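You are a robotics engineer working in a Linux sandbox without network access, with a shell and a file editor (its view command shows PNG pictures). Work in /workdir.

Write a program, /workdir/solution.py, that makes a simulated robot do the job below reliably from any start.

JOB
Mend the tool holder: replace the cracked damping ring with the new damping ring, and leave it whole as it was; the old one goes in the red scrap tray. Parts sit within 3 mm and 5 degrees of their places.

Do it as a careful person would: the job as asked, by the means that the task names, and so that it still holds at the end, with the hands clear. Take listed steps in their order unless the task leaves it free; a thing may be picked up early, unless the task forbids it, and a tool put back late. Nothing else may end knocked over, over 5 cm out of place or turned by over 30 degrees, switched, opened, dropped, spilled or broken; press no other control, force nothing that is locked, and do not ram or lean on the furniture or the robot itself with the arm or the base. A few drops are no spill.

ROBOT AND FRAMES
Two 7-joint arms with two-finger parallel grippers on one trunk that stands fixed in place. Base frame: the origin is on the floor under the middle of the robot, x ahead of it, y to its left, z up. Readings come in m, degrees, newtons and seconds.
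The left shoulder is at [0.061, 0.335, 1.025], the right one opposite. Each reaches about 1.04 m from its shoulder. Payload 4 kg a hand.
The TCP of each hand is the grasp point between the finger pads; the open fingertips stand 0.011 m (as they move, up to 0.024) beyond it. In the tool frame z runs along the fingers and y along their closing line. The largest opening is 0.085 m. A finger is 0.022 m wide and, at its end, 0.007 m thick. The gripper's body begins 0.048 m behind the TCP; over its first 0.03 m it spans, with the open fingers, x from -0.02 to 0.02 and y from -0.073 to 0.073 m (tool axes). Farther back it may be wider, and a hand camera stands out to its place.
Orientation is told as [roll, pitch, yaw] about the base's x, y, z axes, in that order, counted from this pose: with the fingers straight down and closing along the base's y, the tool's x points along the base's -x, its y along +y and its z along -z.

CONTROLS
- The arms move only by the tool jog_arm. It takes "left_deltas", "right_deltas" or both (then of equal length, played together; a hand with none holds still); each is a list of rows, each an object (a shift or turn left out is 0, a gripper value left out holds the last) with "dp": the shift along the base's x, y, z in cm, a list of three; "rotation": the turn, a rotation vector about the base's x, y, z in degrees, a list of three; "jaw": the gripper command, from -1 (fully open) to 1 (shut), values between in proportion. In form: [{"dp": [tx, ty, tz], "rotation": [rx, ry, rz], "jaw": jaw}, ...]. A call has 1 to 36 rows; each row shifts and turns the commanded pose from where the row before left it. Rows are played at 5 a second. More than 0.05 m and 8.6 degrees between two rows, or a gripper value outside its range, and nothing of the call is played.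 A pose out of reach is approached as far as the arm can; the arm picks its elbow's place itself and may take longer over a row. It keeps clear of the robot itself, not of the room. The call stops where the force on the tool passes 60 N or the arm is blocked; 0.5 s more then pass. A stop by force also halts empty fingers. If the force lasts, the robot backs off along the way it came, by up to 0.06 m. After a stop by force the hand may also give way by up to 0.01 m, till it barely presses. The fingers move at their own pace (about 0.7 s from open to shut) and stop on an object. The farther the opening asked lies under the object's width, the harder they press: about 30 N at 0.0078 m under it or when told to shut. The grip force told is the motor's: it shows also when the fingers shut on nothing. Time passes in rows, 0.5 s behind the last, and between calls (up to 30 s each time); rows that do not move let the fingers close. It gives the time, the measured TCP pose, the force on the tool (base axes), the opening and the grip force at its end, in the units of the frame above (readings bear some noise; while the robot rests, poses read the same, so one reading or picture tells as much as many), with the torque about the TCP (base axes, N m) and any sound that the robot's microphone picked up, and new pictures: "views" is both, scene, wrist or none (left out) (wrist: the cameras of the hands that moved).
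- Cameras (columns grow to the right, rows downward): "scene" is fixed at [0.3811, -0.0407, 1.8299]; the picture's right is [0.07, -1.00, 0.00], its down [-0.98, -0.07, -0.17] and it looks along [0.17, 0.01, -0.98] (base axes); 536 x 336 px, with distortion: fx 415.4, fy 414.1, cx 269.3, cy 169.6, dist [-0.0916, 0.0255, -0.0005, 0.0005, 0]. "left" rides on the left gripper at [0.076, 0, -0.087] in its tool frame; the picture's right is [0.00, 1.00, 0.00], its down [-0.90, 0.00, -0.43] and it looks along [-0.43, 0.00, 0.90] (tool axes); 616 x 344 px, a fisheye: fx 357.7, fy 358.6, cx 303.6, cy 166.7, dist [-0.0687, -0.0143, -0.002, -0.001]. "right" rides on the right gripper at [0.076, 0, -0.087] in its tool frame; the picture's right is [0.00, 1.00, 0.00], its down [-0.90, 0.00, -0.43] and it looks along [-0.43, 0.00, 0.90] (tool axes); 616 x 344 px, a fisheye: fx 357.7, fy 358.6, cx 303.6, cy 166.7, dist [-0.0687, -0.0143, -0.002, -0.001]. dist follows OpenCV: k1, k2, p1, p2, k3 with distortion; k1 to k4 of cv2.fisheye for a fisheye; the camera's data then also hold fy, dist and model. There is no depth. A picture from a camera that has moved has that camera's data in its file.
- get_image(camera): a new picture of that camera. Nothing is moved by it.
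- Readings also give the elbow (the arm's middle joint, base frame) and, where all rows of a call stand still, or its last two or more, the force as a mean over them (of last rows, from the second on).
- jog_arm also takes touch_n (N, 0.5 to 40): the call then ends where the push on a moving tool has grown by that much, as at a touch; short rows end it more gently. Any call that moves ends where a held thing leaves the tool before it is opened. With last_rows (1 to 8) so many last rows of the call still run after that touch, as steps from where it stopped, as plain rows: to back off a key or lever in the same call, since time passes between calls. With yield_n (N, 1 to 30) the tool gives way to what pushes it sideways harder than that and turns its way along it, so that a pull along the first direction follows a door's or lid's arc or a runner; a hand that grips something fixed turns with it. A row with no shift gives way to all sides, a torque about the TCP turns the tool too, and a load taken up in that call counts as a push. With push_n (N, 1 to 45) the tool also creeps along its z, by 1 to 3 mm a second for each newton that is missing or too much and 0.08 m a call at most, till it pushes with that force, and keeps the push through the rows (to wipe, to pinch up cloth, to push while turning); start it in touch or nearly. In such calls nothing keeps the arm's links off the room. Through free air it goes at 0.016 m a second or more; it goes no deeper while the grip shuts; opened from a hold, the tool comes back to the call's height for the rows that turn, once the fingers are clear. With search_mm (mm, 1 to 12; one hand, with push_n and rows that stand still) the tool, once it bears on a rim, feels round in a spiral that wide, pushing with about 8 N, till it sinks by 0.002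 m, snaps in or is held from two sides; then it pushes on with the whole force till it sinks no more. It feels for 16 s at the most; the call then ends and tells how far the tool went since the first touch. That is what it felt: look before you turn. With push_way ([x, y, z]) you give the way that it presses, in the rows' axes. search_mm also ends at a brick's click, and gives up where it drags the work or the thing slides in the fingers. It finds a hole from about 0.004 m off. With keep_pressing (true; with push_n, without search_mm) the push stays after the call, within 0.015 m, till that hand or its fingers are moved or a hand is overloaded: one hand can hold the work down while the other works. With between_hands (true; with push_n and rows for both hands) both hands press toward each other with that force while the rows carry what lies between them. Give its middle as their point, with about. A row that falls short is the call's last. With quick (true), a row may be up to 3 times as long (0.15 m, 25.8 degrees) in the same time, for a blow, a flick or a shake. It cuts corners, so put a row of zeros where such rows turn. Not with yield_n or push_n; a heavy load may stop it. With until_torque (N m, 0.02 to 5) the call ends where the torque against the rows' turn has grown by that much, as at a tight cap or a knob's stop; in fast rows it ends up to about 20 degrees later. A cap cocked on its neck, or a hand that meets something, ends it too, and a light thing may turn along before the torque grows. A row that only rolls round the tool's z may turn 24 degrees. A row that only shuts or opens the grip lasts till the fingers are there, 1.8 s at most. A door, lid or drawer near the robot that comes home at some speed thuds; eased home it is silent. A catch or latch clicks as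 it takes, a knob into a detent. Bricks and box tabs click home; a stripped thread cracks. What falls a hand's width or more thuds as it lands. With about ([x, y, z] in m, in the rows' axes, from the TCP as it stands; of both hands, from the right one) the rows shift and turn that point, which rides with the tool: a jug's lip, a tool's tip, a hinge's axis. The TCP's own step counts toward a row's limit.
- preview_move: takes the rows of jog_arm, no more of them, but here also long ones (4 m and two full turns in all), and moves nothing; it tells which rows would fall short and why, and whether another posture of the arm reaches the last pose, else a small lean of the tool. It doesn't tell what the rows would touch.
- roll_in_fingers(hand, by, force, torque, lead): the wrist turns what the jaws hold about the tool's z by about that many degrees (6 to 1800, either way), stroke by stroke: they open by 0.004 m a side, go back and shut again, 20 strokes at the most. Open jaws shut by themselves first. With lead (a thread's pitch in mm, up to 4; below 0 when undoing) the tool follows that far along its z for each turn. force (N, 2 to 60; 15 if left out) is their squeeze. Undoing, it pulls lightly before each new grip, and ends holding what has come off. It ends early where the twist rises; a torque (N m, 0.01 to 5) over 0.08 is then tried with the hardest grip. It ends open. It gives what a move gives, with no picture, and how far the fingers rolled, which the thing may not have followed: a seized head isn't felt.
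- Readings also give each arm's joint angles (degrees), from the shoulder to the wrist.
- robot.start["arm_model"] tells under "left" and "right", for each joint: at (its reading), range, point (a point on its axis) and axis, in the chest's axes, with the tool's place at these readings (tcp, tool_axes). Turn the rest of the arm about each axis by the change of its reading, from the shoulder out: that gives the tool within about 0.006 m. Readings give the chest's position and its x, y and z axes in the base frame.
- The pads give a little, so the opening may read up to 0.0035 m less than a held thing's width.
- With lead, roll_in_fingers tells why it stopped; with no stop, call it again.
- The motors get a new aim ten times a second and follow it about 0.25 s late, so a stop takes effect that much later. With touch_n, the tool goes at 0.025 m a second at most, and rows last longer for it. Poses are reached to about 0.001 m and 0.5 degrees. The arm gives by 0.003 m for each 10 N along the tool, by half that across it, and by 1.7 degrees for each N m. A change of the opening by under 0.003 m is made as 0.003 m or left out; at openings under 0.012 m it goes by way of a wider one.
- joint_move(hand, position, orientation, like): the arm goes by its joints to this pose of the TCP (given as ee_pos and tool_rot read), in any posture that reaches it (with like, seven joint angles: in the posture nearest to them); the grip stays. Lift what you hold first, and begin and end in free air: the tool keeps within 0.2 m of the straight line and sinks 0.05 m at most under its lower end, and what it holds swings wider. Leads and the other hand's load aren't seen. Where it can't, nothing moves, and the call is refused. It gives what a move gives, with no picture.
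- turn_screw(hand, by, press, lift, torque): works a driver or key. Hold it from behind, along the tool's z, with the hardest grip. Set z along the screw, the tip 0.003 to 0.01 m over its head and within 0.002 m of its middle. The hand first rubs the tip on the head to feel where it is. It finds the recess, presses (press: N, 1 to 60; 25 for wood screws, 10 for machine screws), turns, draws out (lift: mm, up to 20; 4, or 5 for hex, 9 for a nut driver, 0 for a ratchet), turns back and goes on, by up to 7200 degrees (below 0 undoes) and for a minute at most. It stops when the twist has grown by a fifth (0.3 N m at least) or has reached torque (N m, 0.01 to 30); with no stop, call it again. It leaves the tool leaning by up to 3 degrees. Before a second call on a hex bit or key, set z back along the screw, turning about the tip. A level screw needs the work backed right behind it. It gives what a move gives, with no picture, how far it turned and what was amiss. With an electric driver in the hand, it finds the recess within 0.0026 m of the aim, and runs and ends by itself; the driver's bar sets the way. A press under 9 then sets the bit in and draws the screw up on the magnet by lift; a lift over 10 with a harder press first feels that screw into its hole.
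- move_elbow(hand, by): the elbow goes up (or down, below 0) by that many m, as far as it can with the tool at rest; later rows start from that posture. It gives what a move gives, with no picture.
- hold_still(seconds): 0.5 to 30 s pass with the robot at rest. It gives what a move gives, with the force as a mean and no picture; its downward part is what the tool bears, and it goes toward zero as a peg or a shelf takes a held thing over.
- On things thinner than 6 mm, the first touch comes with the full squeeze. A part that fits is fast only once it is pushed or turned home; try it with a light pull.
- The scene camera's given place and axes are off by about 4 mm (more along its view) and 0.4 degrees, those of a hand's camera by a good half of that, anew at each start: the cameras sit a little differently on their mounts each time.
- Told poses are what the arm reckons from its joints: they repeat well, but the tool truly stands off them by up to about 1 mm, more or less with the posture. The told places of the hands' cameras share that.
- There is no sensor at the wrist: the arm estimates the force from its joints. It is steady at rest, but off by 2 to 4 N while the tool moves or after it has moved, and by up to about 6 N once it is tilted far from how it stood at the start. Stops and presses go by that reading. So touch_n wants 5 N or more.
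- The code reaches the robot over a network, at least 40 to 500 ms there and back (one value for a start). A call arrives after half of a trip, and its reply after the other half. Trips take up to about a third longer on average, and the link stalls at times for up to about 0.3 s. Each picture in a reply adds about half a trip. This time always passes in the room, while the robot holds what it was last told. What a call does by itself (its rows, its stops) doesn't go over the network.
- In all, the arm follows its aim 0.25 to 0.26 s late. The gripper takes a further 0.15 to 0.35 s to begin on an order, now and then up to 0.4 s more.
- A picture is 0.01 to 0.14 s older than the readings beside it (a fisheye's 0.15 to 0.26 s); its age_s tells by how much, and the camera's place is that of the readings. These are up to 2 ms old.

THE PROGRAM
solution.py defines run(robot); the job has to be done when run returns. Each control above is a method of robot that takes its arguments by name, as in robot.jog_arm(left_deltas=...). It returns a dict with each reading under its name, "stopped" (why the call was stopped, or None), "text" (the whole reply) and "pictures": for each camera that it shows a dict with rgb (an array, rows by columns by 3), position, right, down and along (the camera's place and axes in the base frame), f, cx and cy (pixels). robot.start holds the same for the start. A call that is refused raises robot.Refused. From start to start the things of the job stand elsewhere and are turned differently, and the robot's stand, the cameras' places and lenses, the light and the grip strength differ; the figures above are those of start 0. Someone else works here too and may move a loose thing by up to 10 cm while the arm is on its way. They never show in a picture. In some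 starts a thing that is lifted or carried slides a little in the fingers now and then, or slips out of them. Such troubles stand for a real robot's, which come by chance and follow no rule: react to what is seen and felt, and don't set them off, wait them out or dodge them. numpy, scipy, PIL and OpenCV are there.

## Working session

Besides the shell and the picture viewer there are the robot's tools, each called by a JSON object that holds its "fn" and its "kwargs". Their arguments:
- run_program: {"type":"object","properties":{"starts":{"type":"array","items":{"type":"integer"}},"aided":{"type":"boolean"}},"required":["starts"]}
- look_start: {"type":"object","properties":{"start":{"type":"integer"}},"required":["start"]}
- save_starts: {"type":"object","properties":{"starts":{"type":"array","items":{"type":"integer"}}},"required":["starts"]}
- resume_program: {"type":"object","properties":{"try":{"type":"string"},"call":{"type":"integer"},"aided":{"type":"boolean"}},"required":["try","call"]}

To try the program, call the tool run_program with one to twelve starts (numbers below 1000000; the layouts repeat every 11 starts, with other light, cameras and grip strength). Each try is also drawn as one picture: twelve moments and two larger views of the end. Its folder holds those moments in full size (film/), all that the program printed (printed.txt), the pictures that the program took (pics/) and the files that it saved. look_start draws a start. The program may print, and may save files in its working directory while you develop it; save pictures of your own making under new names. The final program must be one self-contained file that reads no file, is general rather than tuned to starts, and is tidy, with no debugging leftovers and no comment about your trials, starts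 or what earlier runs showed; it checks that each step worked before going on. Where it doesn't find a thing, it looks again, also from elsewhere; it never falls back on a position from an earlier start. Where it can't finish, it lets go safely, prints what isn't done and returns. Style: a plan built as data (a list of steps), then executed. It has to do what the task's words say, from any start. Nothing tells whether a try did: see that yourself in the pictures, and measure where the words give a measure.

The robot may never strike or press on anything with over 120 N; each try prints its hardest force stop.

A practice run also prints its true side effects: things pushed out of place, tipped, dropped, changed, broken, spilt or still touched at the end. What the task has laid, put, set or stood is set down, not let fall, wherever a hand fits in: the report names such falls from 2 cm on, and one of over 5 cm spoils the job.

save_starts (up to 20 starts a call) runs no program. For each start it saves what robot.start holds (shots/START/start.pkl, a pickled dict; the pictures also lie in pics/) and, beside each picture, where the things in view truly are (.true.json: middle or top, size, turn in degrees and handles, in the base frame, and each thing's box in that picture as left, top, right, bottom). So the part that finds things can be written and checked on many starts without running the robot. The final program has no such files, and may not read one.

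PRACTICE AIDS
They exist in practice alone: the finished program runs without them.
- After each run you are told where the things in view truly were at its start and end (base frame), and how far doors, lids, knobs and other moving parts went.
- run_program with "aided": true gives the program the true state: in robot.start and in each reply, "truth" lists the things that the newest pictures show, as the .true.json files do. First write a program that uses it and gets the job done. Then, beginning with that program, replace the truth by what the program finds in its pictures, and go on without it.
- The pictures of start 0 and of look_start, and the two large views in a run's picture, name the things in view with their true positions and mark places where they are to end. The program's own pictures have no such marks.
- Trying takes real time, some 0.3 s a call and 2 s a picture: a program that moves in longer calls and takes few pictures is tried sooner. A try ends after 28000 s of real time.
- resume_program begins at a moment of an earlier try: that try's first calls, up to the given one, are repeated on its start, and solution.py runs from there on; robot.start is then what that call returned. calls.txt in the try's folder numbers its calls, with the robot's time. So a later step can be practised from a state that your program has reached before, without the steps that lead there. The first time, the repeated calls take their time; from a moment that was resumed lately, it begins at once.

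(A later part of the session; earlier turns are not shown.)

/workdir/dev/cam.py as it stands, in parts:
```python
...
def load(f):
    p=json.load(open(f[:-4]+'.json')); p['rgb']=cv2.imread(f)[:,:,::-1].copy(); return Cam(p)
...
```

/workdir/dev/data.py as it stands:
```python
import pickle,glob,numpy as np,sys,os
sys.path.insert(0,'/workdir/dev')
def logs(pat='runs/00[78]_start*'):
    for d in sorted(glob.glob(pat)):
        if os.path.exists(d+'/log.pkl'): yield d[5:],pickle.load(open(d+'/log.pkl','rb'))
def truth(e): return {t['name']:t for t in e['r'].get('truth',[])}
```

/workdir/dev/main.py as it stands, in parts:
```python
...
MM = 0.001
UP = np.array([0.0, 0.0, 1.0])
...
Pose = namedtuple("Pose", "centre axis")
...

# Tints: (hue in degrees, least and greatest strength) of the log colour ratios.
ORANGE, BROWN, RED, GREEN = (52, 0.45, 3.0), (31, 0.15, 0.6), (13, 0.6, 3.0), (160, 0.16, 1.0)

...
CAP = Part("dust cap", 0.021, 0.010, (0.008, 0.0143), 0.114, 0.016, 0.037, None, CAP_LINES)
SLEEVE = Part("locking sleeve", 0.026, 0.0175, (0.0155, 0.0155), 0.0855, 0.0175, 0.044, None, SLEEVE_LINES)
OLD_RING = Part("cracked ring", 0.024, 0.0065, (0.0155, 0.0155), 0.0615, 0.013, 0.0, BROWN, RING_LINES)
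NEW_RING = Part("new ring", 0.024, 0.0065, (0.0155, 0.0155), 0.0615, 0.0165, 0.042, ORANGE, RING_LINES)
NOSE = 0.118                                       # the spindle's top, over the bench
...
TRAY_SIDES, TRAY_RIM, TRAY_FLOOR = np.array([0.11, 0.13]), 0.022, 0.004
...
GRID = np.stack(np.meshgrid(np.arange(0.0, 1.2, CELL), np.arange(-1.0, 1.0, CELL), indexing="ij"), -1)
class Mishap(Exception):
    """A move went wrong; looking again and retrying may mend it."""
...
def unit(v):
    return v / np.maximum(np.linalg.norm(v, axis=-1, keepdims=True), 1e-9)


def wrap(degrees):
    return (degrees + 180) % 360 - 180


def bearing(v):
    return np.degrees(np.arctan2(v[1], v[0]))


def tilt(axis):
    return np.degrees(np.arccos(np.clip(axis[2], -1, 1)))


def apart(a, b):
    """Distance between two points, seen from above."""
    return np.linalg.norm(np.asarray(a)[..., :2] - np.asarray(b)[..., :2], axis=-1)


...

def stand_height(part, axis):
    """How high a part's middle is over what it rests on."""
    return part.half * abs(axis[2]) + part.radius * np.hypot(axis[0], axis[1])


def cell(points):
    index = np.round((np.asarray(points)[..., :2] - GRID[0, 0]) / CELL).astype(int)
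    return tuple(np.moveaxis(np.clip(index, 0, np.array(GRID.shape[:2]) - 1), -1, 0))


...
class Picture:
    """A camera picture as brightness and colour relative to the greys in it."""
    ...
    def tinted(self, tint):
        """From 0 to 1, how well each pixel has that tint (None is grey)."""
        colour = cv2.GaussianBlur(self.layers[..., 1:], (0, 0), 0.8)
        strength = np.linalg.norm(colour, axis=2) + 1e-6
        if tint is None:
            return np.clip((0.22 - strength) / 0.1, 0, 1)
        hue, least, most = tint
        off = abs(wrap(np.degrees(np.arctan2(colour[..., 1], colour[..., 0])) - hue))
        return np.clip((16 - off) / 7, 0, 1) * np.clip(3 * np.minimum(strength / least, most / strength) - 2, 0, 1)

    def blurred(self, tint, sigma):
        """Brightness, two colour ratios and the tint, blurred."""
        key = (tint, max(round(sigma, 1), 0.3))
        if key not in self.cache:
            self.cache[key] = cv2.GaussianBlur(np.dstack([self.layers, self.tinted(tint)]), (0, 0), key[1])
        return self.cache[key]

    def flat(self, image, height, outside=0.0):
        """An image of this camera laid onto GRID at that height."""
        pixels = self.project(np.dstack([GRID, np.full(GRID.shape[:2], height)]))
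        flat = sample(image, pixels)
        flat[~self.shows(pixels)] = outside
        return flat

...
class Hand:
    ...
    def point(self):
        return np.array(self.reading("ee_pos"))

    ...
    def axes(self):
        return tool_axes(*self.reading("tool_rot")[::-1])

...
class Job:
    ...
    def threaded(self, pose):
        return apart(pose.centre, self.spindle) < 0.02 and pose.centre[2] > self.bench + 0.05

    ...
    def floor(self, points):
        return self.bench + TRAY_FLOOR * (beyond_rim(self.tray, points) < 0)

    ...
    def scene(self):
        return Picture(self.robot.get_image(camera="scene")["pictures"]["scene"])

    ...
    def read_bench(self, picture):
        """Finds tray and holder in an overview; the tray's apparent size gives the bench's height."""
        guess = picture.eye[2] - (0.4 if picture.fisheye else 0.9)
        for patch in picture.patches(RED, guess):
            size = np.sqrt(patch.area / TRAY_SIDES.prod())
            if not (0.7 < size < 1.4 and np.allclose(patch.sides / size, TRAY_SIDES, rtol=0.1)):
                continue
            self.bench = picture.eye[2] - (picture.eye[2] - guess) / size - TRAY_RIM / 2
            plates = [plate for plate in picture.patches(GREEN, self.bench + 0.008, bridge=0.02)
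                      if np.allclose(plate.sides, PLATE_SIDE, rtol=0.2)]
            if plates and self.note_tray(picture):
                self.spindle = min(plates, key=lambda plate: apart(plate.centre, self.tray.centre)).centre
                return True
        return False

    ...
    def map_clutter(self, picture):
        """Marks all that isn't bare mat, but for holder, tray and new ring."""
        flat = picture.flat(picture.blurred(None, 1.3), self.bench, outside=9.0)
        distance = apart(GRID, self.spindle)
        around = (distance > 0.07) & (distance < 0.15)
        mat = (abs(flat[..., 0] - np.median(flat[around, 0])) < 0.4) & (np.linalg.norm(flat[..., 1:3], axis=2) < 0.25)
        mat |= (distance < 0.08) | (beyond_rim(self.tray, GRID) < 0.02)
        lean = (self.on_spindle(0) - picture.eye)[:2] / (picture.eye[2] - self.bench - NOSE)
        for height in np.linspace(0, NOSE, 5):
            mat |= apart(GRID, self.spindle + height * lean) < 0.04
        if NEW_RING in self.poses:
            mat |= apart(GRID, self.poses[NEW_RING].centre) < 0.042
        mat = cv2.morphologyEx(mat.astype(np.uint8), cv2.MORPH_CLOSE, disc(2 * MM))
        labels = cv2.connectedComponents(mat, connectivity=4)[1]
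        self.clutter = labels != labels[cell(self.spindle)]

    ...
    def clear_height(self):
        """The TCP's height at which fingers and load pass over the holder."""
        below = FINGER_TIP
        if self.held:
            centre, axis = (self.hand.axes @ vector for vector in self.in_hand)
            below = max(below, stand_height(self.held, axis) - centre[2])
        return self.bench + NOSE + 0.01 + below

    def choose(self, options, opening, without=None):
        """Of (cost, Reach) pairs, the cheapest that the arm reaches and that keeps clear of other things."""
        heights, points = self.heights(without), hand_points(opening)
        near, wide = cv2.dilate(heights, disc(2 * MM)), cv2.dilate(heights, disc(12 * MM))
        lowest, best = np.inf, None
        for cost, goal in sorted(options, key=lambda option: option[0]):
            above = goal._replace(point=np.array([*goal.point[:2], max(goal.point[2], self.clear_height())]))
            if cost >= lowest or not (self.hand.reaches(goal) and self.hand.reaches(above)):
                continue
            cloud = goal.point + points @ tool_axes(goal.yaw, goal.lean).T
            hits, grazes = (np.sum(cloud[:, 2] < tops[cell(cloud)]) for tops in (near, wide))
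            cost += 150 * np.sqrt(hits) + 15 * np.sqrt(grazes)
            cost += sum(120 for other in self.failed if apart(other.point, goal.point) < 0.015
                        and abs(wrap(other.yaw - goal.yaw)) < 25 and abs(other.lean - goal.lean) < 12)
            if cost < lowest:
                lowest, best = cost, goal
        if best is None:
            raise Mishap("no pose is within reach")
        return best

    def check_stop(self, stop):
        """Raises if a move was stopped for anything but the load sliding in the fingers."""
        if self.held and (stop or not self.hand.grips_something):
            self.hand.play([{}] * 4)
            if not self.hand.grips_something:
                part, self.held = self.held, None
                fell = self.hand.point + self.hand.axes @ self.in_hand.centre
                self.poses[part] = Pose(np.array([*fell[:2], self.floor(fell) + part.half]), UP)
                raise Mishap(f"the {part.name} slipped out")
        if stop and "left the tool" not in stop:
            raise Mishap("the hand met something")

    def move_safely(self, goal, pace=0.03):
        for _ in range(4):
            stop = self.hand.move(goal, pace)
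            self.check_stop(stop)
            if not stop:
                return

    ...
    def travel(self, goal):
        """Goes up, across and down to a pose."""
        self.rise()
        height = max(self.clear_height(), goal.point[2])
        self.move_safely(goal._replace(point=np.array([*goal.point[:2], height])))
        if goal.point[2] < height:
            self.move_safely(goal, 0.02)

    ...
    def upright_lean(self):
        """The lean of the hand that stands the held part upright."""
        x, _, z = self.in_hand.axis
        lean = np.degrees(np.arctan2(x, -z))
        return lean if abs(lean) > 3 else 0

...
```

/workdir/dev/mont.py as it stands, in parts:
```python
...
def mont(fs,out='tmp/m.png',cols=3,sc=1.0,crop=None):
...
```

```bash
            cost = 0.3 * abs(wrap(yaw - self.work_yaw)) + 500 * abs(sideways) + 60 * (lean != 0)
            options.append((cost + (lean ** 2 + next_lean ** 2) / 12, goal))
            grasps[yaw, lean] = flat_lean
        goal = self.choose(options, opening, part)
        return goal.yaw, goal.lean, grasps[goal.yaw, goal.lean]

    def take(self, part):
        """Takes a part that has just been located, and lifts it clear."""
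        hand, pose = self.hand, self.poses[part]
        opening = 2 * part.radius + 0.018
        angles = self.choose_grasp(part, pose, opening)
        goal = self.grasp(part, pose, *angles)
        hand.set_opening(opening)
        if not self.threaded(pose):
            self.travel(goal._replace(point=goal.point + 0.05 * UP))
            closer = self.recognise(part, hand.look())
            if closer is None or apart(closer.centre, pose.centre) > 0.008:
                raise Mishap(f"the {part.name} has moved")
            pose = self.poses[part] = closer
            goal = self.grasp(part, pose, *angles)
        self.travel(goal._replace(point=np.array([*goal.point[:2], max(hand.point[2], goal.point[2] + 0.02)]))) \
            if self.threaded(pose) else self.move_safely(goal._replace(point=np.array([*goal.point[:2], hand.point[2]])))
        self.failed.append(goal)
        if hand.move_vertically(goal.point[2], 0.005, touch_n=9) and hand.point[2] > goal.point[2] + 6 * MM:
            raise Mishap("the fingers met something")
        self.move_safely(goal._replace(point=np.array([*goal.point[:2], hand.point[2]]))) if False else None
        hand.set_opening(part.grip)
        hand.play([{}] * 4)
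        self.held, self.in_hand = part, Pose(hand.axes.T @ (pose.centre - hand.point), hand.axes.T @ pose.axis)
        self.check_stop("")
        self.rise(hand.point[2] + 0.012, 0.004)
        self.failed.pop()
        self.rise()

    def examine_load(self):
        """Measures how the held part sits in the fingers, and returns the picture."""
        hand, part = self.hand, self.held
        picture = hand.look()
        self.check_stop("")
        if part is not OLD_RING:
            narrowed = max(0, 1 - hand.reading("gripper_width") / (2 * part.radius)) if part is not SLEEVE else 0
            squash = hand.axes @ np.diag([1 + 0.15 * narrowed, 1 - narrowed, 1]) @ hand.axes.T
            matcher = Matcher(part, picture, squash=squash)
            expected = Pose(hand.point + hand.axes @ self.in_hand.centre, hand.axes @ self.in_hand.axis)
            score, pose = max((matcher.refine(expected, *doubt) for doubt in ((1.5 * MM, 2), (5 * MM, 10))),
                              key=lambda match: match[0])
            if score > 0.8 * self.SURE[part]:
                self.in_hand = Pose(hand.axes.T @ (pose.centre - hand.point) * [1, 0, 1], hand.axes.T @ pose.axis)
        return picture

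    def upright_lean(self):
        """The lean of the hand that stands the held part upright."""
        x, _, z = self.in_hand.axis
        lean = np.degrees(np.arctan2(x, -z))
        return lean if abs(lean) > 3 else 0

    def holding_at(self, centre, yaw, lean):
        return Reach(centre - tool_axes(yaw, lean) @ self.in_hand.centre, yaw, lean)

    def let_go(self):
        hand, part = self.hand, self.held
        self.poses[part] = Pose(hand.point + hand.axes @ self.in_hand.centre, hand.axes @ self.in_hand.axis)
        self.held = None
        hand.set_opening(2 * part.radius + 0.016)
        self.rise()

    def choose_placing(self, spots):
        """A Reach that rests the held part on one of (cost, spot): upright if it can, else on its side."""
        part, lean = self.held, self.upright_lean()
        if abs(lean) > 62:
            lean = wrap(lean - 90 * np.sign(lean))
        lean, options = np.clip(lean, -50, 50), []
        for turn in range(-180, 180, 20):
            yaw = self.work_yaw + turn
            axes = tool_axes(yaw, lean)
            for cost, spot in spots:
                floor = self.floor(spot)
                goal = self.holding_at(np.array([*spot, floor + stand_height(part, axes @ self.in_hand.axis)]), yaw, lean)
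                goal.point[2] = max(goal.point[2], floor - 0.0225 * axes[2, 2] + 0.011 * abs(axes[2, 0]))
                options.append((cost + 0.6 * abs(turn), goal))
        return self.choose(options, 2 * part.radius + 0.018, part)

    def free_spots(self):
        """(cost, spot) for places on the mat with room round them, the nearest to the holder first."""
        free = (self.heights(self.held) < self.bench + MM).astype(np.uint8)
        room = cv2.distanceTransform(free, cv2.DIST_L2, 5)[::5, ::5] * CELL
        spots = GRID[::5, ::5]
        cost = 1000 * apart(spots, self.spindle) + 4000 * np.maximum(0.065 - room, 0)
        usable = (room > self.held.radius + 0.01) & (apart(spots, self.hand.shoulder) < 0.655)
        return sorted(zip(cost[usable], spots[usable]), key=lambda pair: pair[0])[:250]

    def set_down(self, goal):
        self.travel(goal._replace(point=goal.point + 0.018 * UP))
        stop = self.hand.move_vertically(goal.point[2] + 0.5 * MM, 0.004, touch_n=6)
        if "left the tool" in stop:
            self.check_stop(stop)
            self.hand.move_vertically(goal.point[2] + 0.5 * MM, 0.004, touch_n=6)
        self.let_go()

    def put_on_mat(self):
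        self.examine_load()
        for _ in range(3):
            goal = self.choose_placing(self.free_spots())
            self.travel(goal._replace(point=np.array([*goal.point[:2], self.clear_height()])))
            picture = self.examine_load()
            if self.held is NEW_RING or NEW_RING in self.poses and self.threaded(self.poses[NEW_RING]):
                break
            self.note_new_ring(picture)
            if NEW_RING not in self.poses or apart(self.poses[NEW_RING].centre, goal.point) > 0.07:
                break
        spot = goal.point + tool_axes(goal.yaw, goal.lean) @ self.in_hand.centre
        self.set_down(self.choose_placing([(0, spot[:2])]))

    def put_in_tray(self):
        self.locate_tray()
        self.set_down(self.choose_placing([(0, self.tray.centre)]))

    def put_on_spindle(self):
        """Threads the held part onto the spindle; one held askew is first stood on the mat."""
        hand, part = self.hand, self.held
        if abs(self.upright_lean()) < 15:
            self.travel(Reach(np.array([*self.spindle, self.clear_height()]), self.work_yaw, 0))
            self.examine_load()
        lean = self.upright_lean()
        if abs(lean) >= 15:
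            return self.put_on_mat()
        entry = self.holding_at(self.on_spindle(NOSE + 3 * MM + part.half), self.work_yaw, lean)
        self.move_safely(entry._replace(point=entry.point + 5 * MM * UP), 0.01)
        self.move_safely(entry, 0.005)
        if part is CAP:
            hand.set_opening(0)
        home = self.holding_at(self.on_spindle(part.seat + (2.5 if part is CAP else 0.5) * MM), self.work_yaw, lean)
        stop = hand.move_vertically(home.point[2], 0.003, touch_n=7)
        if stop and hand.point[2] > entry.point[2] - 7 * MM and hand.grips_something:
            hand.push_down(8, search_mm=5)
            if hand.point[2] > entry.point[2] - 6 * MM:
                self.check_stop("")
                raise Mishap(f"the {part.name} doesn't go onto the spindle")
        if hand.point[2] > home.point[2] + 1.5 * MM and hand.grips_something:
            hand.move_vertically(home.point[2], 0.003, touch_n=12)
        self.let_go()

    def push_along_spindle(self, part):
        """Pushes down a part that hangs on the spindle, with a finger on each side of it."""
        hand, pose = self.hand, self.poses[part]
        yaw = bearing(pose.axis) + 90 if tilt(pose.axis) > 5 else self.work_yaw
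        yaw = self.work_yaw + (yaw - self.work_yaw + 90) % 180 - 90
        top = max(pose.centre[2] + stand_height(part, pose.axis), self.bench + NOSE)
        hand.set_opening(0.036)
        self.travel(Reach(np.array([*self.spindle, max(self.clear_height(), top + FINGER_TIP + 0.005)]), yaw, 0))
        hand.move_vertically(self.bench + part.seat + part.half + FINGER_TIP + MM, 0.004, touch_n=18)
        self.rise(top + FINGER_TIP + 0.01)

    def press_cap(self, force):
        """Presses on the cap with the fingertips, and returns the TCP's height under that force."""
        hand = self.hand
        self.travel(Reach(self.on_spindle(CAP.seat + CAP.half + FINGER_TIP + 0.014), self.work_yaw, 0))
        hand.set_opening(0.02)
        hand.move_vertically(hand.point[2] - 0.03, 0.003, touch_n=6)
        hand.push_down(force)
        hand.push_down(20)
        height = hand.point[2]
        hand.move_vertically(height + 0.015, 0.01)
        return height

    def repeat(self, part, is_done, deliver):
        """Looks at a part and carries it on, till it is where it belongs."""
        for _ in range(TRIES):
            try:
                if not self.held:
                    pose = self.locate(part)
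                    if is_done(pose):
                        return
                    hangs = self.threaded(pose) and not self.seated(part, pose)
                    if hangs and (part.tint or part is SLEEVE and tilt(pose.axis) < 8):
                        self.push_along_spindle(part)
                        continue
                    self.take(part)
                deliver()
            except Mishap as mishap:
                print(f"  {mishap}; trying again")
        raise Unfinished(f"the {part.name} isn't in its place after {TRIES} tries")

    # -- the steps of the plan

    def survey(self):
        for hand in self.hands:
            hand.stand_aside()
        self.first_scene = self.scene()
        picture = next((picture for picture in self.overviews() if self.read_bench(picture)), None)
        if picture is None:
            raise Unfinished("the holder or the tray is nowhere to be seen")
        self.note_new_ring(picture)
        self.map_clutter(picture)
        self.hand = min(self.hands, key=lambda hand: apart(hand.shoulder, self.spindle))
        self.work_yaw = self.hand.easy_yaw(self.on_spindle(0))

    def measure_spindle(self):
        """Finds the spindle's axis, and the error of the camera's mount from views with the hand turned."""
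        hand = self.hand
        guesses = np.array(list(product(*[np.arange(-0.032, 0.033, 0.004)] * 2, np.arange(-0.04, 0.041, 0.01))))
        for twist in (0, 60, -60):
            matcher = Matcher(CAP, self.view(self.spindle, self.work_yaw + twist, self.bench + 0.2))
            score, pose = matcher.search(self.on_spindle(CAP.seat) + guesses, np.tile(UP, (len(guesses), 1)))
            if score > self.SURE[CAP] and tilt(pose.axis) < 10:
                break
        else:
            raise Unfinished("the dust cap isn't on the holder")
        self.spindle, self.bench = pose.centre[:2], pose.centre[2] - CAP.seat
        views = []
        for twist in (90, -90, 0):
            matcher = Matcher(CAP, self.view(self.spindle, self.work_yaw + twist, self.bench + 0.158))
            score, pose = max((matcher.refine(Pose(self.on_spindle(CAP.seat), UP), spread, 0) for spread in (4 * MM, 8 * MM)),
                              key=lambda match: match[0])
            if score < self.SURE[CAP]:
                raise Unfinished("the dust cap can't be measured")
            views.append((hand.axes, pose.centre))
        equations = np.vstack([np.c_[np.eye(3, 2), -axes] for axes, _ in views])
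        seen = np.concatenate([centre for _, centre in views])
        self.spindle = np.linalg.lstsq(equations, seen, rcond=None)[0][:2]
        self.pressed_height = self.press_cap(20)
        self.bench = self.pressed_height - FINGER_TIP - CAP.half - CAP.seat
        solution = np.linalg.lstsq(equations, seen - np.tile(UP * (self.bench + CAP.seat), 3), rcond=None)[0]
        self.spindle, hand.camera_error = solution[:2], solution[2:]
        self.poses.update({part: Pose(self.on_spindle(part.seat), UP) for part in (OLD_RING, SLEEVE, CAP)})

    def park(self, part):
        self.repeat(part, lambda pose: tilt(pose.axis) < 8 and apart(pose.centre, self.spindle) > 0.08
                    and beyond_rim(self.tray, pose.centre) > 0, self.put_on_mat)

    def scrap(self, part):
        def lies_in_tray(pose):
            if self.threaded(pose):
                return False
            self.locate_tray()
            return beyond_rim(self.tray, pose.centre) < -0.02 and tilt(pose.axis) < 12
        self.repeat(part, lies_in_tray, self.put_in_tray)

    def fit(self, part):
        self.repeat(part, lambda pose: self.seated(part, pose), self.put_on_spindle)

    def press_home(self, part):
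        """Presses till the cap stands as low as it did before it was taken off."""
        for force in (20, 28, 35):
            if self.press_cap(force) < self.pressed_height + 0.7 * MM:
                return self.fit(part)
            self.fit(part)
        raise Unfinished(f"the {part.name} doesn't snap home")

    def clear_away(self):
        """Sets down what is held and takes the hand away from the work."""
        for step in ([self.put_on_mat] * 2 if self.held else []) + [self.withdraw] * (self.work_yaw is not None):
            try:
                if self.held or step == self.withdraw:
                    step()
            except (Mishap, self.robot.Refused) as trouble:
                print(f"  {trouble}")


def run(robot):
    job = Job(robot)
    for number, (words, step, *arguments) in enumerate(PLAN):
        try:
            getattr(job, step)(*arguments)
        except (Unfinished, Mishap, robot.Refused) as trouble:
            print(f"Stopped: {trouble}. Not done: " + "; ".join(words for words, *_ in PLAN[number:]) + ".")
            break
    else:
        print("The holder is mended and the cracked ring is in the scrap tray.")
    job.clear_away()
E
cat > dev/tsurvey.py <<'E'
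import sys,pickle,glob,json; sys.path.insert(0,'dev')
from main import *; from mont import mont
np.set_printoptions(precision=1,suppress=True,linewidth=200)
class R: pass
ims=[]
for s in range(11):
    r=R(); r.start=pickle.load(open(f'shots/{s}/start.pkl','rb')); j=Job(r); p=Picture(r.start['pictures']['scene'])
    T={t['name']:t for t in json.load(open(glob.glob(f'shots/{s}/pics/*scene.true.json')[0]))['things']}
    ok=j.read_bench(p)
    if not ok: print(s,'fail',j.bench,[(q.sides*1000) for q in p.patches(RED,0.868)[:2]],[(q.centre*100,q.sides*1000) for q in p.patches(GREEN,0.858,0.02)[:4]]); continue
    j.note_new_ring(p); j.map_clutter(p)
    print(s,round(j.bench,3),(j.spindle-T['dust cap']['centre'][:2])*1000,(j.tray.centre-T['red scrap tray']['centre'][:2])*1000,j.tray.sides*1000,np.degrees(j.tray.angle).round(),(j.poses[NEW_RING].centre[:2]-T['new damping ring']['centre'][:2])*1000 if NEW_RING in j.poses else None)
    im=p.flat(r.start['pictures']['scene']['rgb'][:,:,::-1].copy(),j.bench); h=j.heights(None)>j.bench+0.001
    im[h]=im[h]*0.6+np.array([100,0,0]); i,k=cell(j.spindle); ims.append(cv2.getRectSubPix(im,(300,240),(float(k),float(i)+20)))
mont(ims,cols=4,sc=1.2)
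E
python3 dev/tsurvey.py
```

```text
0 fail 0.8580784497504305 [array([110. , 132.5]), array([ 28.9, 129. ])] [(array([ 94. , -28.1]), array([117.5, 140. ])), (array([62.1, -4. ]), array([30. , 62.5])), (array([ 64.1, -10.6]), array([ 7.5, 12.5]))]
1 fail 0.8638700071224317 [array([112.5, 130. ]), array([ 23.8, 134.1])] [(array([103.,   3.]), array([ 40., 165.])), (array([ 79. , -23.5]), array([ 33.7, 109.3])), (array([ 95.4, -36.4]), array([39.2, 59.5])), (array([ 89.6, -20. ]), array([12.2, 61.7]))]
2 fail 0.8680851813528464 [array([111.4, 132.6])] [(array([ 44.9, -44.3]), array([ 60.9, 100.6])), (array([ 49.8, -75.7]), array([28.8, 50.2])), (array([ 49.8, -92. ]), array([ 2.9, 15.7]))]
3 fail 0.85518730175399 [array([112.5, 130. ]), array([25., 85.])] [(array([100.9,  -4.8]), array([ 40.2, 156.5])), (array([59.7, 16.1]), array([15. , 17.5])), (array([87.3, -2.8]), array([ 7.1, 12.4])), (array([87.7, -6. ]), array([ 5., 15.]))]
4 fail 0.8572043908316906 [array([115. , 127.5])] [(array([60. , -6.9]), array([21.4, 82.8]))]
5 fail 0.8768561795083373 [array([115. , 132.5]), array([ 42.5, 127.5])] [(array([65. , -4.7]), array([24.1, 75.4])), (array([59.5, -1.5]), array([10., 10.]))]
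6 fail 0.8580076836949497 [array([112.5, 130. ]), array([25., 45.])] [(array([117.9,  17.9]), array([ 37.5, 187.5])), (array([96. , -7.6]), array([ 70. , 117.5])), (array([106.5,  -4.7]), array([57.7, 73.6])), (array([67.3, 16.5]), array([25., 75.]))]
7 0.862 [ 8.7 -2.5] [ 3.7 -5. ] [110.  127.5] 90.0 [ 4.8 -0.8]
8 fail 0.8631876791938382 [array([111.4, 132.6]), array([ 24.7, 133.9])] [(array([ 60.4, -85.6]), array([120.2, 125.5])), (array([ 54.5, -47.3]), array([56.6, 84.9]))]
9 fail 0.8717485062543477 [array([110. , 132.5]), array([ 45., 130.])] [(array([62.5, 10.8]), array([40., 70.])), (array([65.3,  5.8]), array([ 7.1, 12.4]))]
10 0.853 [2.5 1.2] [  2.5 -10. ] [110. 130.] 90.0 [ 4.3 -4.5]
```

View /workdir/tmp/m.png

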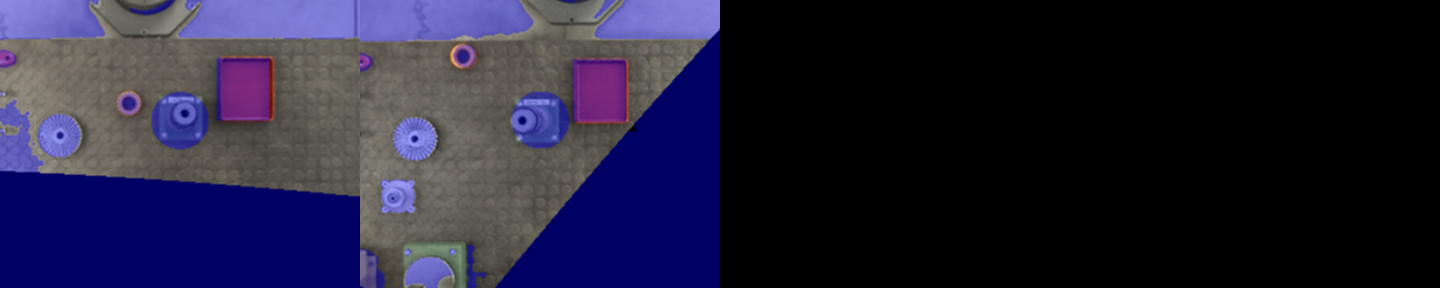

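```bash
cd /workdir && cat > dev/tg.py <<'E'
import sys,pickle,glob,json; sys.path.insert(0,'dev')
from main import *; from mont import mont
np.set_printoptions(precision=2,suppress=True,linewidth=200)
from data import logs,truth
ims=[]
items=[]
for s in range(11):
    st=pickle.load(open(f'shots/{s}/start.pkl','rb')); items.append((s,st['pictures']['scene'],{t['name']:t for t in json.load(open(glob.glob(f'shots/{s}/pics/*scene.true.json')[0]))['things']}))
for s,shot,T in items:
    p=Picture(shot); c=T['dust cap']['centre']
    f=p.flat(p.blurred(None,0.8),0.858); d=apart(GRID,c)
    m=(d<0.06)&(f[...,1]<-0.07); v=f[m]; mat=f[(d>0.07)&(d<0.13)]
    print(s,m.sum(),'plate',np.percentile(v[:,:3],[20,50,80],axis=0).T.round(2).tolist(),'mat',np.median(mat[:,:3],axis=0),np.percentile(mat[:,1],[2,10]))
    im=p.flat(shot['rgb'][:,:,::-1].copy(),0.85); i,k=cell(c); a=cv2.getRectSubPix(im,(200,170),(float(k),float(i)))
    ims.append(a)
mont(ims,cols=4,sc=1.9)
E
python3 dev/tg.py | sed 's/0000*[0-9]*//g; s/9999*[0-9]*//g'
```

```text
0 619 plate [[-0.26, -0.07, 0.07], [-0.17, -0.12, -0.09], [0.06, 0.08, 0.1]] mat [-0.32  0.03  0.01] [0.01 0.02]
1 577 plate [[-0.11, 0.02, 0.21], [-0.17, -0.13, -0.09], [0.06, 0.08, 0.11]] mat [-0.13  0.03  0.  ] [0.02 0.02]
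2 589 plate [[-0.39, -0.21, -0.08], [-0.16, -0.13, -0.09], [0.05, 0.07, 0.1]] mat [-0.24  0.01 -0.  ] [0.   0.01]
3 588 plate [[-0.13, -0.01, 0.11], [-0.16, -0.12, -0.09], [0.07, 0.09, 0.11]] mat [-0.17  0.03  0.01] [0.01 0.02]
4 582 plate [[-0.44, -0.29, -0.1], [-0.16, -0.13, -0.09], [0.06, 0.08, 0.11]] mat [-0.33  0.02  0.  ] [0.   0.01]
5 693 plate [[-0.39, -0.26, -0.09], [-0.16, -0.13, -0.09], [0.06, 0.09, 0.11]] mat [-0.33  0.02  0.01] [0.   0.01]
6 672 plate [[-0.17, -0.02, 0.1], [-0.16, -0.12, -0.09], [0.06, 0.08, 0.11]] mat [-0.16  0.02  0.01] [0.01 0.02]
7 748 plate [[-0.31, -0.21, -0.07], [-0.16, -0.13, -0.1], [0.06, 0.08, 0.1]] mat [-0.29  0.02  0.  ] [0.01 0.01]
8 641 plate [[-0.19, -0.08, 0.1], [-0.17, -0.13, -0.09], [0.05, 0.08, 0.11]] mat [-0.19  0.01  0.  ] [0.   0.01]
9 772 plate [[-0.33, -0.12, 0.03], [-0.16, -0.14, -0.1], [0.07, 0.09, 0.11]] mat [-0.24  0.02  0.01] [0.01 0.01]
10 602 plate [[-0.13, -0.06, 0.07], [-0.18, -0.14, -0.09], [0.05, 0.08, 0.11]] mat [-0.21  0.03 -0.  ] [0.01 0.02]
```

View /workdir/tmp/m.png

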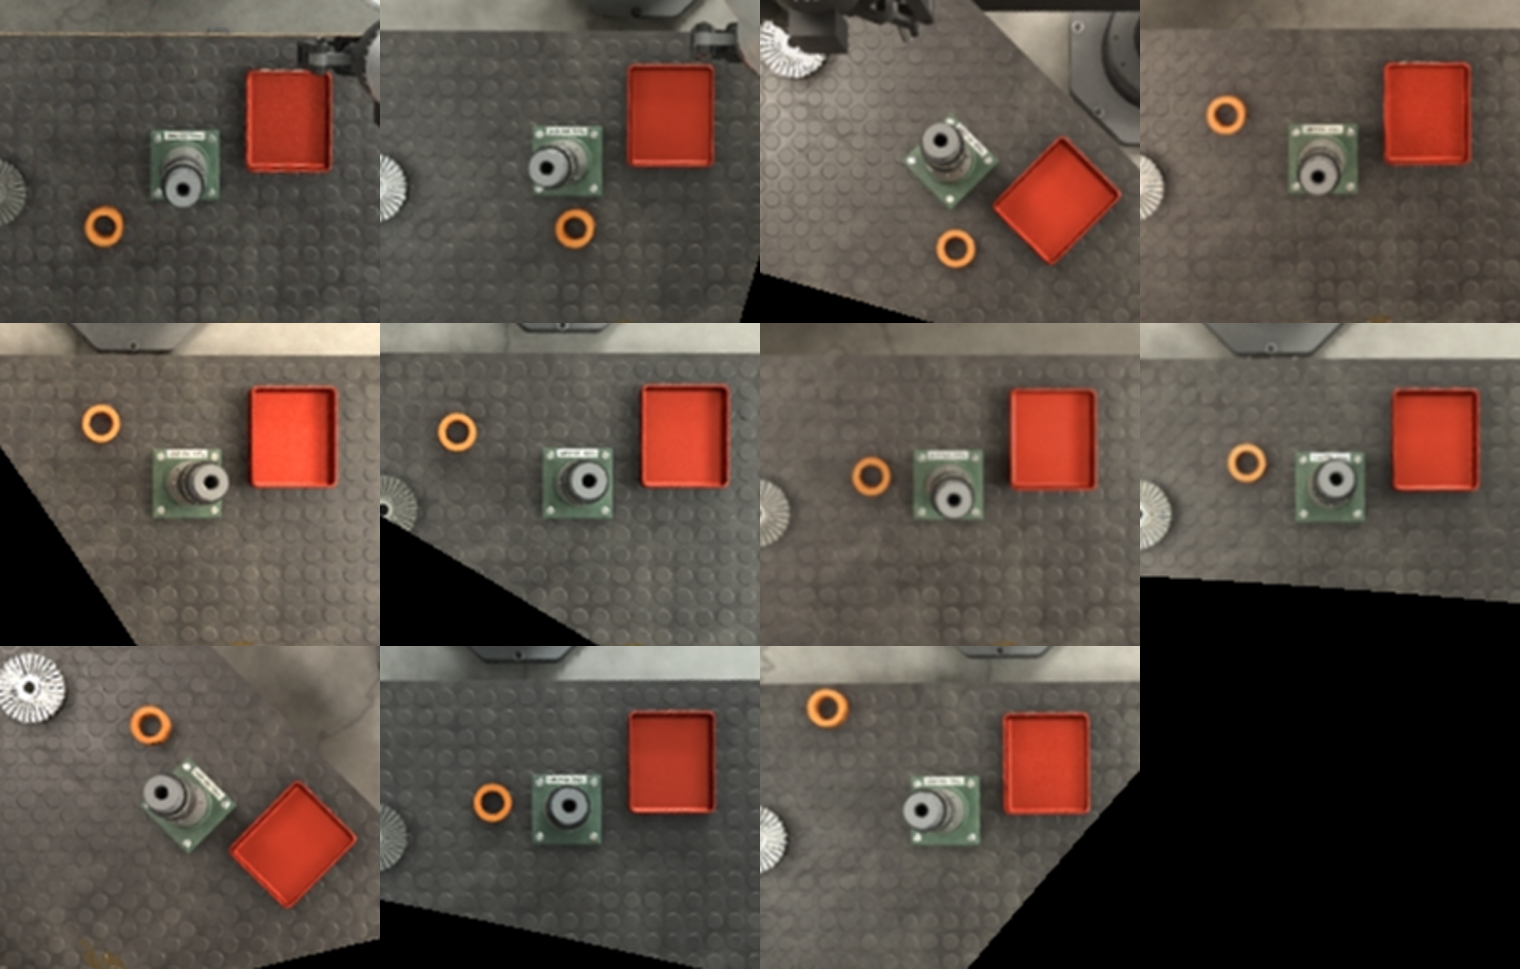

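```bash
cd /workdir && cat > dev/ed.py <<'E'
def ed(pairs,f='/workdir/dev/main.py'):
    s=open(f).read()
    for a,b in pairs:
        assert s.count(a)==1,(s.count(a),a)
        s=s.replace(a,b)
    open(f,'w').write(s)
def between(a,b,new,f='/workdir/dev/main.py'):
    s=open(f).read(); assert s.count(a)==1,(s.count(a),a); i=s.index(a); j=s.index(b,i)
    open(f,'w').write(s[:i]+new+s[j:])
E
python3 - <<'E'
import sys; sys.path.insert(0,'dev')
from ed import *
ed([('''# Tints: (hue in degrees, least and greatest strength) of the log colour ratios.
ORANGE, BROWN, RED, GREEN = (52, 0.45, 3.0), (31, 0.15, 0.6), (13, 0.6, 3.0), (160, 0.16, 1.0)''','''# Tints of the log colour ratios: hue and its leeway in degrees, least and greatest strength.
ORANGE, BROWN, RED, GREEN = (52, 16, 0.45, 3), (31, 16, 0.15, 0.6), (13, 16, 0.6, 3), (150, 35, 0.11, 1)'''),
('hue, least, most = tint','hue, leeway, least, most = tint'),('(16 - off) / 7','(leeway - off) / 7'),
('/ size - TRAY_RIM / 2','/ size - TRAY_RIM'),
('''        distance = apart(GRID, self.spindle)
        around = (distance > 0.07) & (distance < 0.15)
        mat = (abs(flat[..., 0] - np.median(flat[around, 0])) < 0.4) & (np.linalg.norm(flat[..., 1:3], axis=2) < 0.25)
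        mat |= (distance < 0.08) |''','''        levels = np.clip(128 + 100 * flat[..., :3], 0, 255).astype(np.uint8)
        odd = abs(levels.astype(int) - cv2.medianBlur(levels, 91))
        mat = np.all(odd < [25, 9, 9], axis=2) & (flat[..., 0] < 9)
        mat |= (apart(GRID, self.spindle) < 0.08) |'''),
('''        usable = (room > self.held.radius + 0.01) & (apart(spots, self.hand.shoulder) < 0.655)
''','''        inward = (spots - self.spindle) @ unit(self.spindle) > -0.06
        usable = inward & (room > self.held.radius + 0.01) & (apart(spots, self.hand.shoulder) < 0.655)
'''),
('''for places on the mat with room round them, the nearest to the holder first."""''','''for roomy places on the mat, away from the bench's edge and near the holder."""'''),
('''        return self.bench + NOSE + 0.01 + below
''','''        tops = [pose.centre[2] + stand_height(part, pose.axis) for part, pose in self.poses.items()]
        return max([self.bench + NOSE, *tops]) + 0.01 + below
'''),
('''                self.poses[part] = Pose(np.array([*fell[:2], self.floor(fell) + part.half]), UP)
''','''                under = self.bench + NOSE if apart(fell, self.spindle) < 0.03 else self.floor(fell)
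                self.poses[part] = Pose(np.array([*fell[:2], under + part.half]), UP)
'''),
('''        self.travel(goal._replace(point=np.array([*goal.point[:2], max(hand.point[2], goal.point[2] + 0.02)]))) \\
            if self.threaded(pose) else self.move_safely(goal._replace(point=np.array([*goal.point[:2], hand.point[2]])))
''','''        self.move_safely(at_height(goal, hand.point[2]))
'''),
('''        self.move_safely(goal._replace(point=np.array([*goal.point[:2], hand.point[2]]))) if False else None
''',''),
('''        self.held, self.in_hand = part, Pose(hand.axes.T @ (pose.centre - hand.point), hand.axes.T @ pose.axis)
        self.check_stop("")
''','''        if not hand.grips_something:
            raise Mishap(f"the fingers missed the {part.name}")
        self.held, self.in_hand = part, Pose(hand.axes.T @ (pose.centre - hand.point), hand.axes.T @ pose.axis)
        del self.poses[part]
'''),
('goal._replace(point=np.array([*goal.point[:2], max(goal.point[2], self.clear_height())]))','at_height(goal, max(goal.point[2], self.clear_height()))'),
('goal._replace(point=np.array([*goal.point[:2], height]))','at_height(goal, height)'),
('goal._replace(point=goal.point + 0.05 * UP)','at_height(goal, goal.point[2] + 0.05)'),
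('goal._replace(point=goal.point + 0.018 * UP)','at_height(goal, goal.point[2] + 0.018)'),
('goal._replace(point=np.array([*goal.point[:2], self.clear_height()]))','at_height(goal, self.clear_height())'),
('entry._replace(point=entry.point + 5 * MM * UP)','at_height(entry, hand.point[2])'),
('''def stand_height(''','''def at_height(goal, height):
    return goal._replace(point=np.array([*goal.point[:2], height]))


def stand_height('''),
])
E
cat > dev/wrap.py <<'E'

# ======== development only
import pickle, time, traceback
_N={'dust cap':CAP,'locking sleeve':SLEEVE,'cracked damping ring':OLD_RING,'new damping ring':NEW_RING}
_OUT=[];_LOG=[];_T={};_J=[None]
np.set_printoptions(precision=1,suppress=True,linewidth=250)
def _say(*a): _OUT.append(' '.join(map(str,a)))
_print=print
def print(*a): _say('!!',*a); _print('%.0fs'%_Rob.clock,*a)
class _Rob:
    clock=0;n=0
    def __init__(s,r): s.r=r; s.start=r.start; s.Refused=r.Refused; s.note(r.start)
    def note(s,r):
        _Rob.clock=r.get('clock',_Rob.clock)
        for t in r.get('truth',[]):
            k=_N.get(t['name'],t['name'])
            if k in _N.values() or k=='red scrap tray':
                o=_T.get(k); j=_J[0]
                if o and (np.linalg.norm(np.array(o['centre'])-t['centre'])>0.0015 or abs(o['tilt']-t['tilt'])>2): _say('        T',t['name'],t['centre'],'yaw',t['yaw'],'tilt',t['tilt'])
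                _T[k]=t
    def __getattr__(s,name):
        def f(**kw):
            r=getattr(s.r,name)(**kw); _Rob.n+=1
            h=kw.get('hand') or ('left' if 'left_deltas' in kw else 'right' if 'right_deltas' in kw else None)
            if h and name!='preview_move':
                o={k:v for k,v in kw.items() if k in('touch_n','push_n','search_mm','views')}
                _say('%3d %5.1f'%(_Rob.n,r['clock']),name[:3],np.array(r[h+'_ee_pos'])*1000,np.round(r[h+'_tool_rot']),'F',np.round(r[h+'_ft_force']),'w %.1f gf %.1f'%(r[h+'_gripper_width']*1000,r[h+'_gripper_force']),o or '',(r['stopped'] or '').split(': ',1)[-1][:40],r.get('heard') or '','SHORT' if 'out of reach' in r['text'] else '')
            s.note(r)
            if r.get('pictures'): _LOG.append(dict(n=_Rob.n,side=h,r={k:v for k,v in r.items() if k!='text'},tag='',T={getattr(k,'name',k):v for k,v in _T.items()}))
            return r
        return f
def _err(part,pose):
    t=_T.get(part)
    if pose is None: return None
    return str(pose.centre*1000)+' tilt %.0f dir %.0f'%(tilt(pose.axis),bearing(pose.axis))+(' ERR %s ttilt %s'%((pose.centre-t['centre'])*1000,t['tilt']) if t else '')
def _state(j): return dict(bench=j.bench,spindle=j.spindle,tray=tuple(j.tray),cam=j.hand.camera_error,poses={p.name:tuple(v) for p,v in j.poses.items()},in_hand=j.in_hand and tuple(j.in_hand),work_yaw=j.work_yaw)
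def _patch(cls,name,before=None,after=None):
    f=getattr(cls,name)
    def g(s,*a,**k):
        if before: before(s,*a,**k)
        r=f(s,*a,**k)
        if after: after(s,r,*a,**k)
        return r
    setattr(cls,name,g)
_SC=[]
_patch(Matcher,'refine',after=lambda s,r,*a,**k:_SC.append(round(float(r[0]),2)))
def _b(j,part,pic,around=None): _SC.clear(); _LOG[-1].update(tag='rec',part=part.name,around=around,state=_state(j))
_patch(Job,'recognise',_b,lambda j,r,part,*a,**k:_say('    REC',part.name,_SC,_err(part,r)))
def _e(j,r):
    h=j.hand; _LOG[-1].update(tag='held',part=j.held.name,state=_state(j))
    _say('    HELD',j.held.name,_SC,j.in_hand.centre*1000,'lean %.0f'%j.upright_lean(),_err(j.held,Pose(h.point+h.axes@j.in_hand.centre,h.axes@j.in_hand.axis)))
_patch(Job,'examine_load',lambda j:_SC.clear(),_e)
_patch(Job,'locate_tray',after=lambda j,r:_say('    TRAY',j.tray.centre*1000,j.tray.sides*1000,_T.get('red scrap tray',{}).get('centre')))
_patch(Job,'survey',lambda j:_J.__setitem__(0,j),lambda j,r:_say('    SURVEY',j.bench,j.spindle*1000,j.hand.side,[p.name for p in j.poses]))
_patch(Job,'measure_spindle',lambda j:_SC.clear(),lambda j,r:_say('    MEASURE',_SC,'%.4f'%j.bench,j.spindle*1000,j.hand.camera_error*1000))
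_patch(Job,'changes',after=lambda j,r,part:_say('    CHANGES',np.array(r)*1000))
for _n in ('park','scrap','fit','press_home','take','push_along_spindle'): _patch(Job,_n,lambda j,p,*a,_n=_n:_say('==',_n,p.name))
_run=run
def run(robot):
    try: _run(_Rob(robot))
    finally:
        open('log.txt','w').write('\n'.join(_OUT)+'\n'); pickle.dump(_LOG,open('log2.pkl','wb'))
E
cat > dev/mk.sh <<'E'
cd /workdir; cat dev/main.py dev/wrap.py $1 > solution.py; python3 -m pyflakes dev/main.py 2>/dev/null; python3 -c "import ast;ast.parse(open('solution.py').read())"
E
sh dev/mk.sh; python3 dev/tsurvey.py
```

```text
0 0.847 [ 1.3 -8.8] [  2.5 -10. ] [110. 130.] 90.0 [ 1.  -8.7]
1 0.853 [-2.5  3.7] [-2.5 -3.8] [112.5 130. ] 90.0 [-3.3 -3.5]
2 0.857 [ 0.9 -0.6] [-0.9 -2.4] [111.4 130.8] 45.0 [-0.6  1.1]
3 0.844 [ -6.3 -11.3] [ -6.2 -11.3] [112.5 132.5] 90.0 [ -7. -10.]
4 0.846 [-2.5 -7.5] [-3.8 -8.8] [112.5 127.5] 90.0 [-2.6 -8.9]
5 0.866 [-2.5  5. ] [-2.5  3.7] [112.5 130. ] 90.0 [-3.8  5. ]
6 0.847 [-2.5 -5. ] [-2.5 -6.3] [112.5 130. ] 90.0 [-3. -5.]
7 0.851 [ 2.5 -2.5] [ 2.5 -3.8] [112.5 130. ] 90.0 [ 4.1 -1.4]
8 0.852 [-2.6 -0.9] [-5.  -3.1] [113.5 131.9] 46.0 [-2.7 -0.8]
9 0.861 [ 1.3 -7.5] [  2.5 -10. ] [110. 130.] 90.0 [ 1.5 -6.5]
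10 0.842 [ 2.5 -7.5] [  1.2 -10. ] [110.  132.5] 90.0 [ 3.7 -9.2]
```

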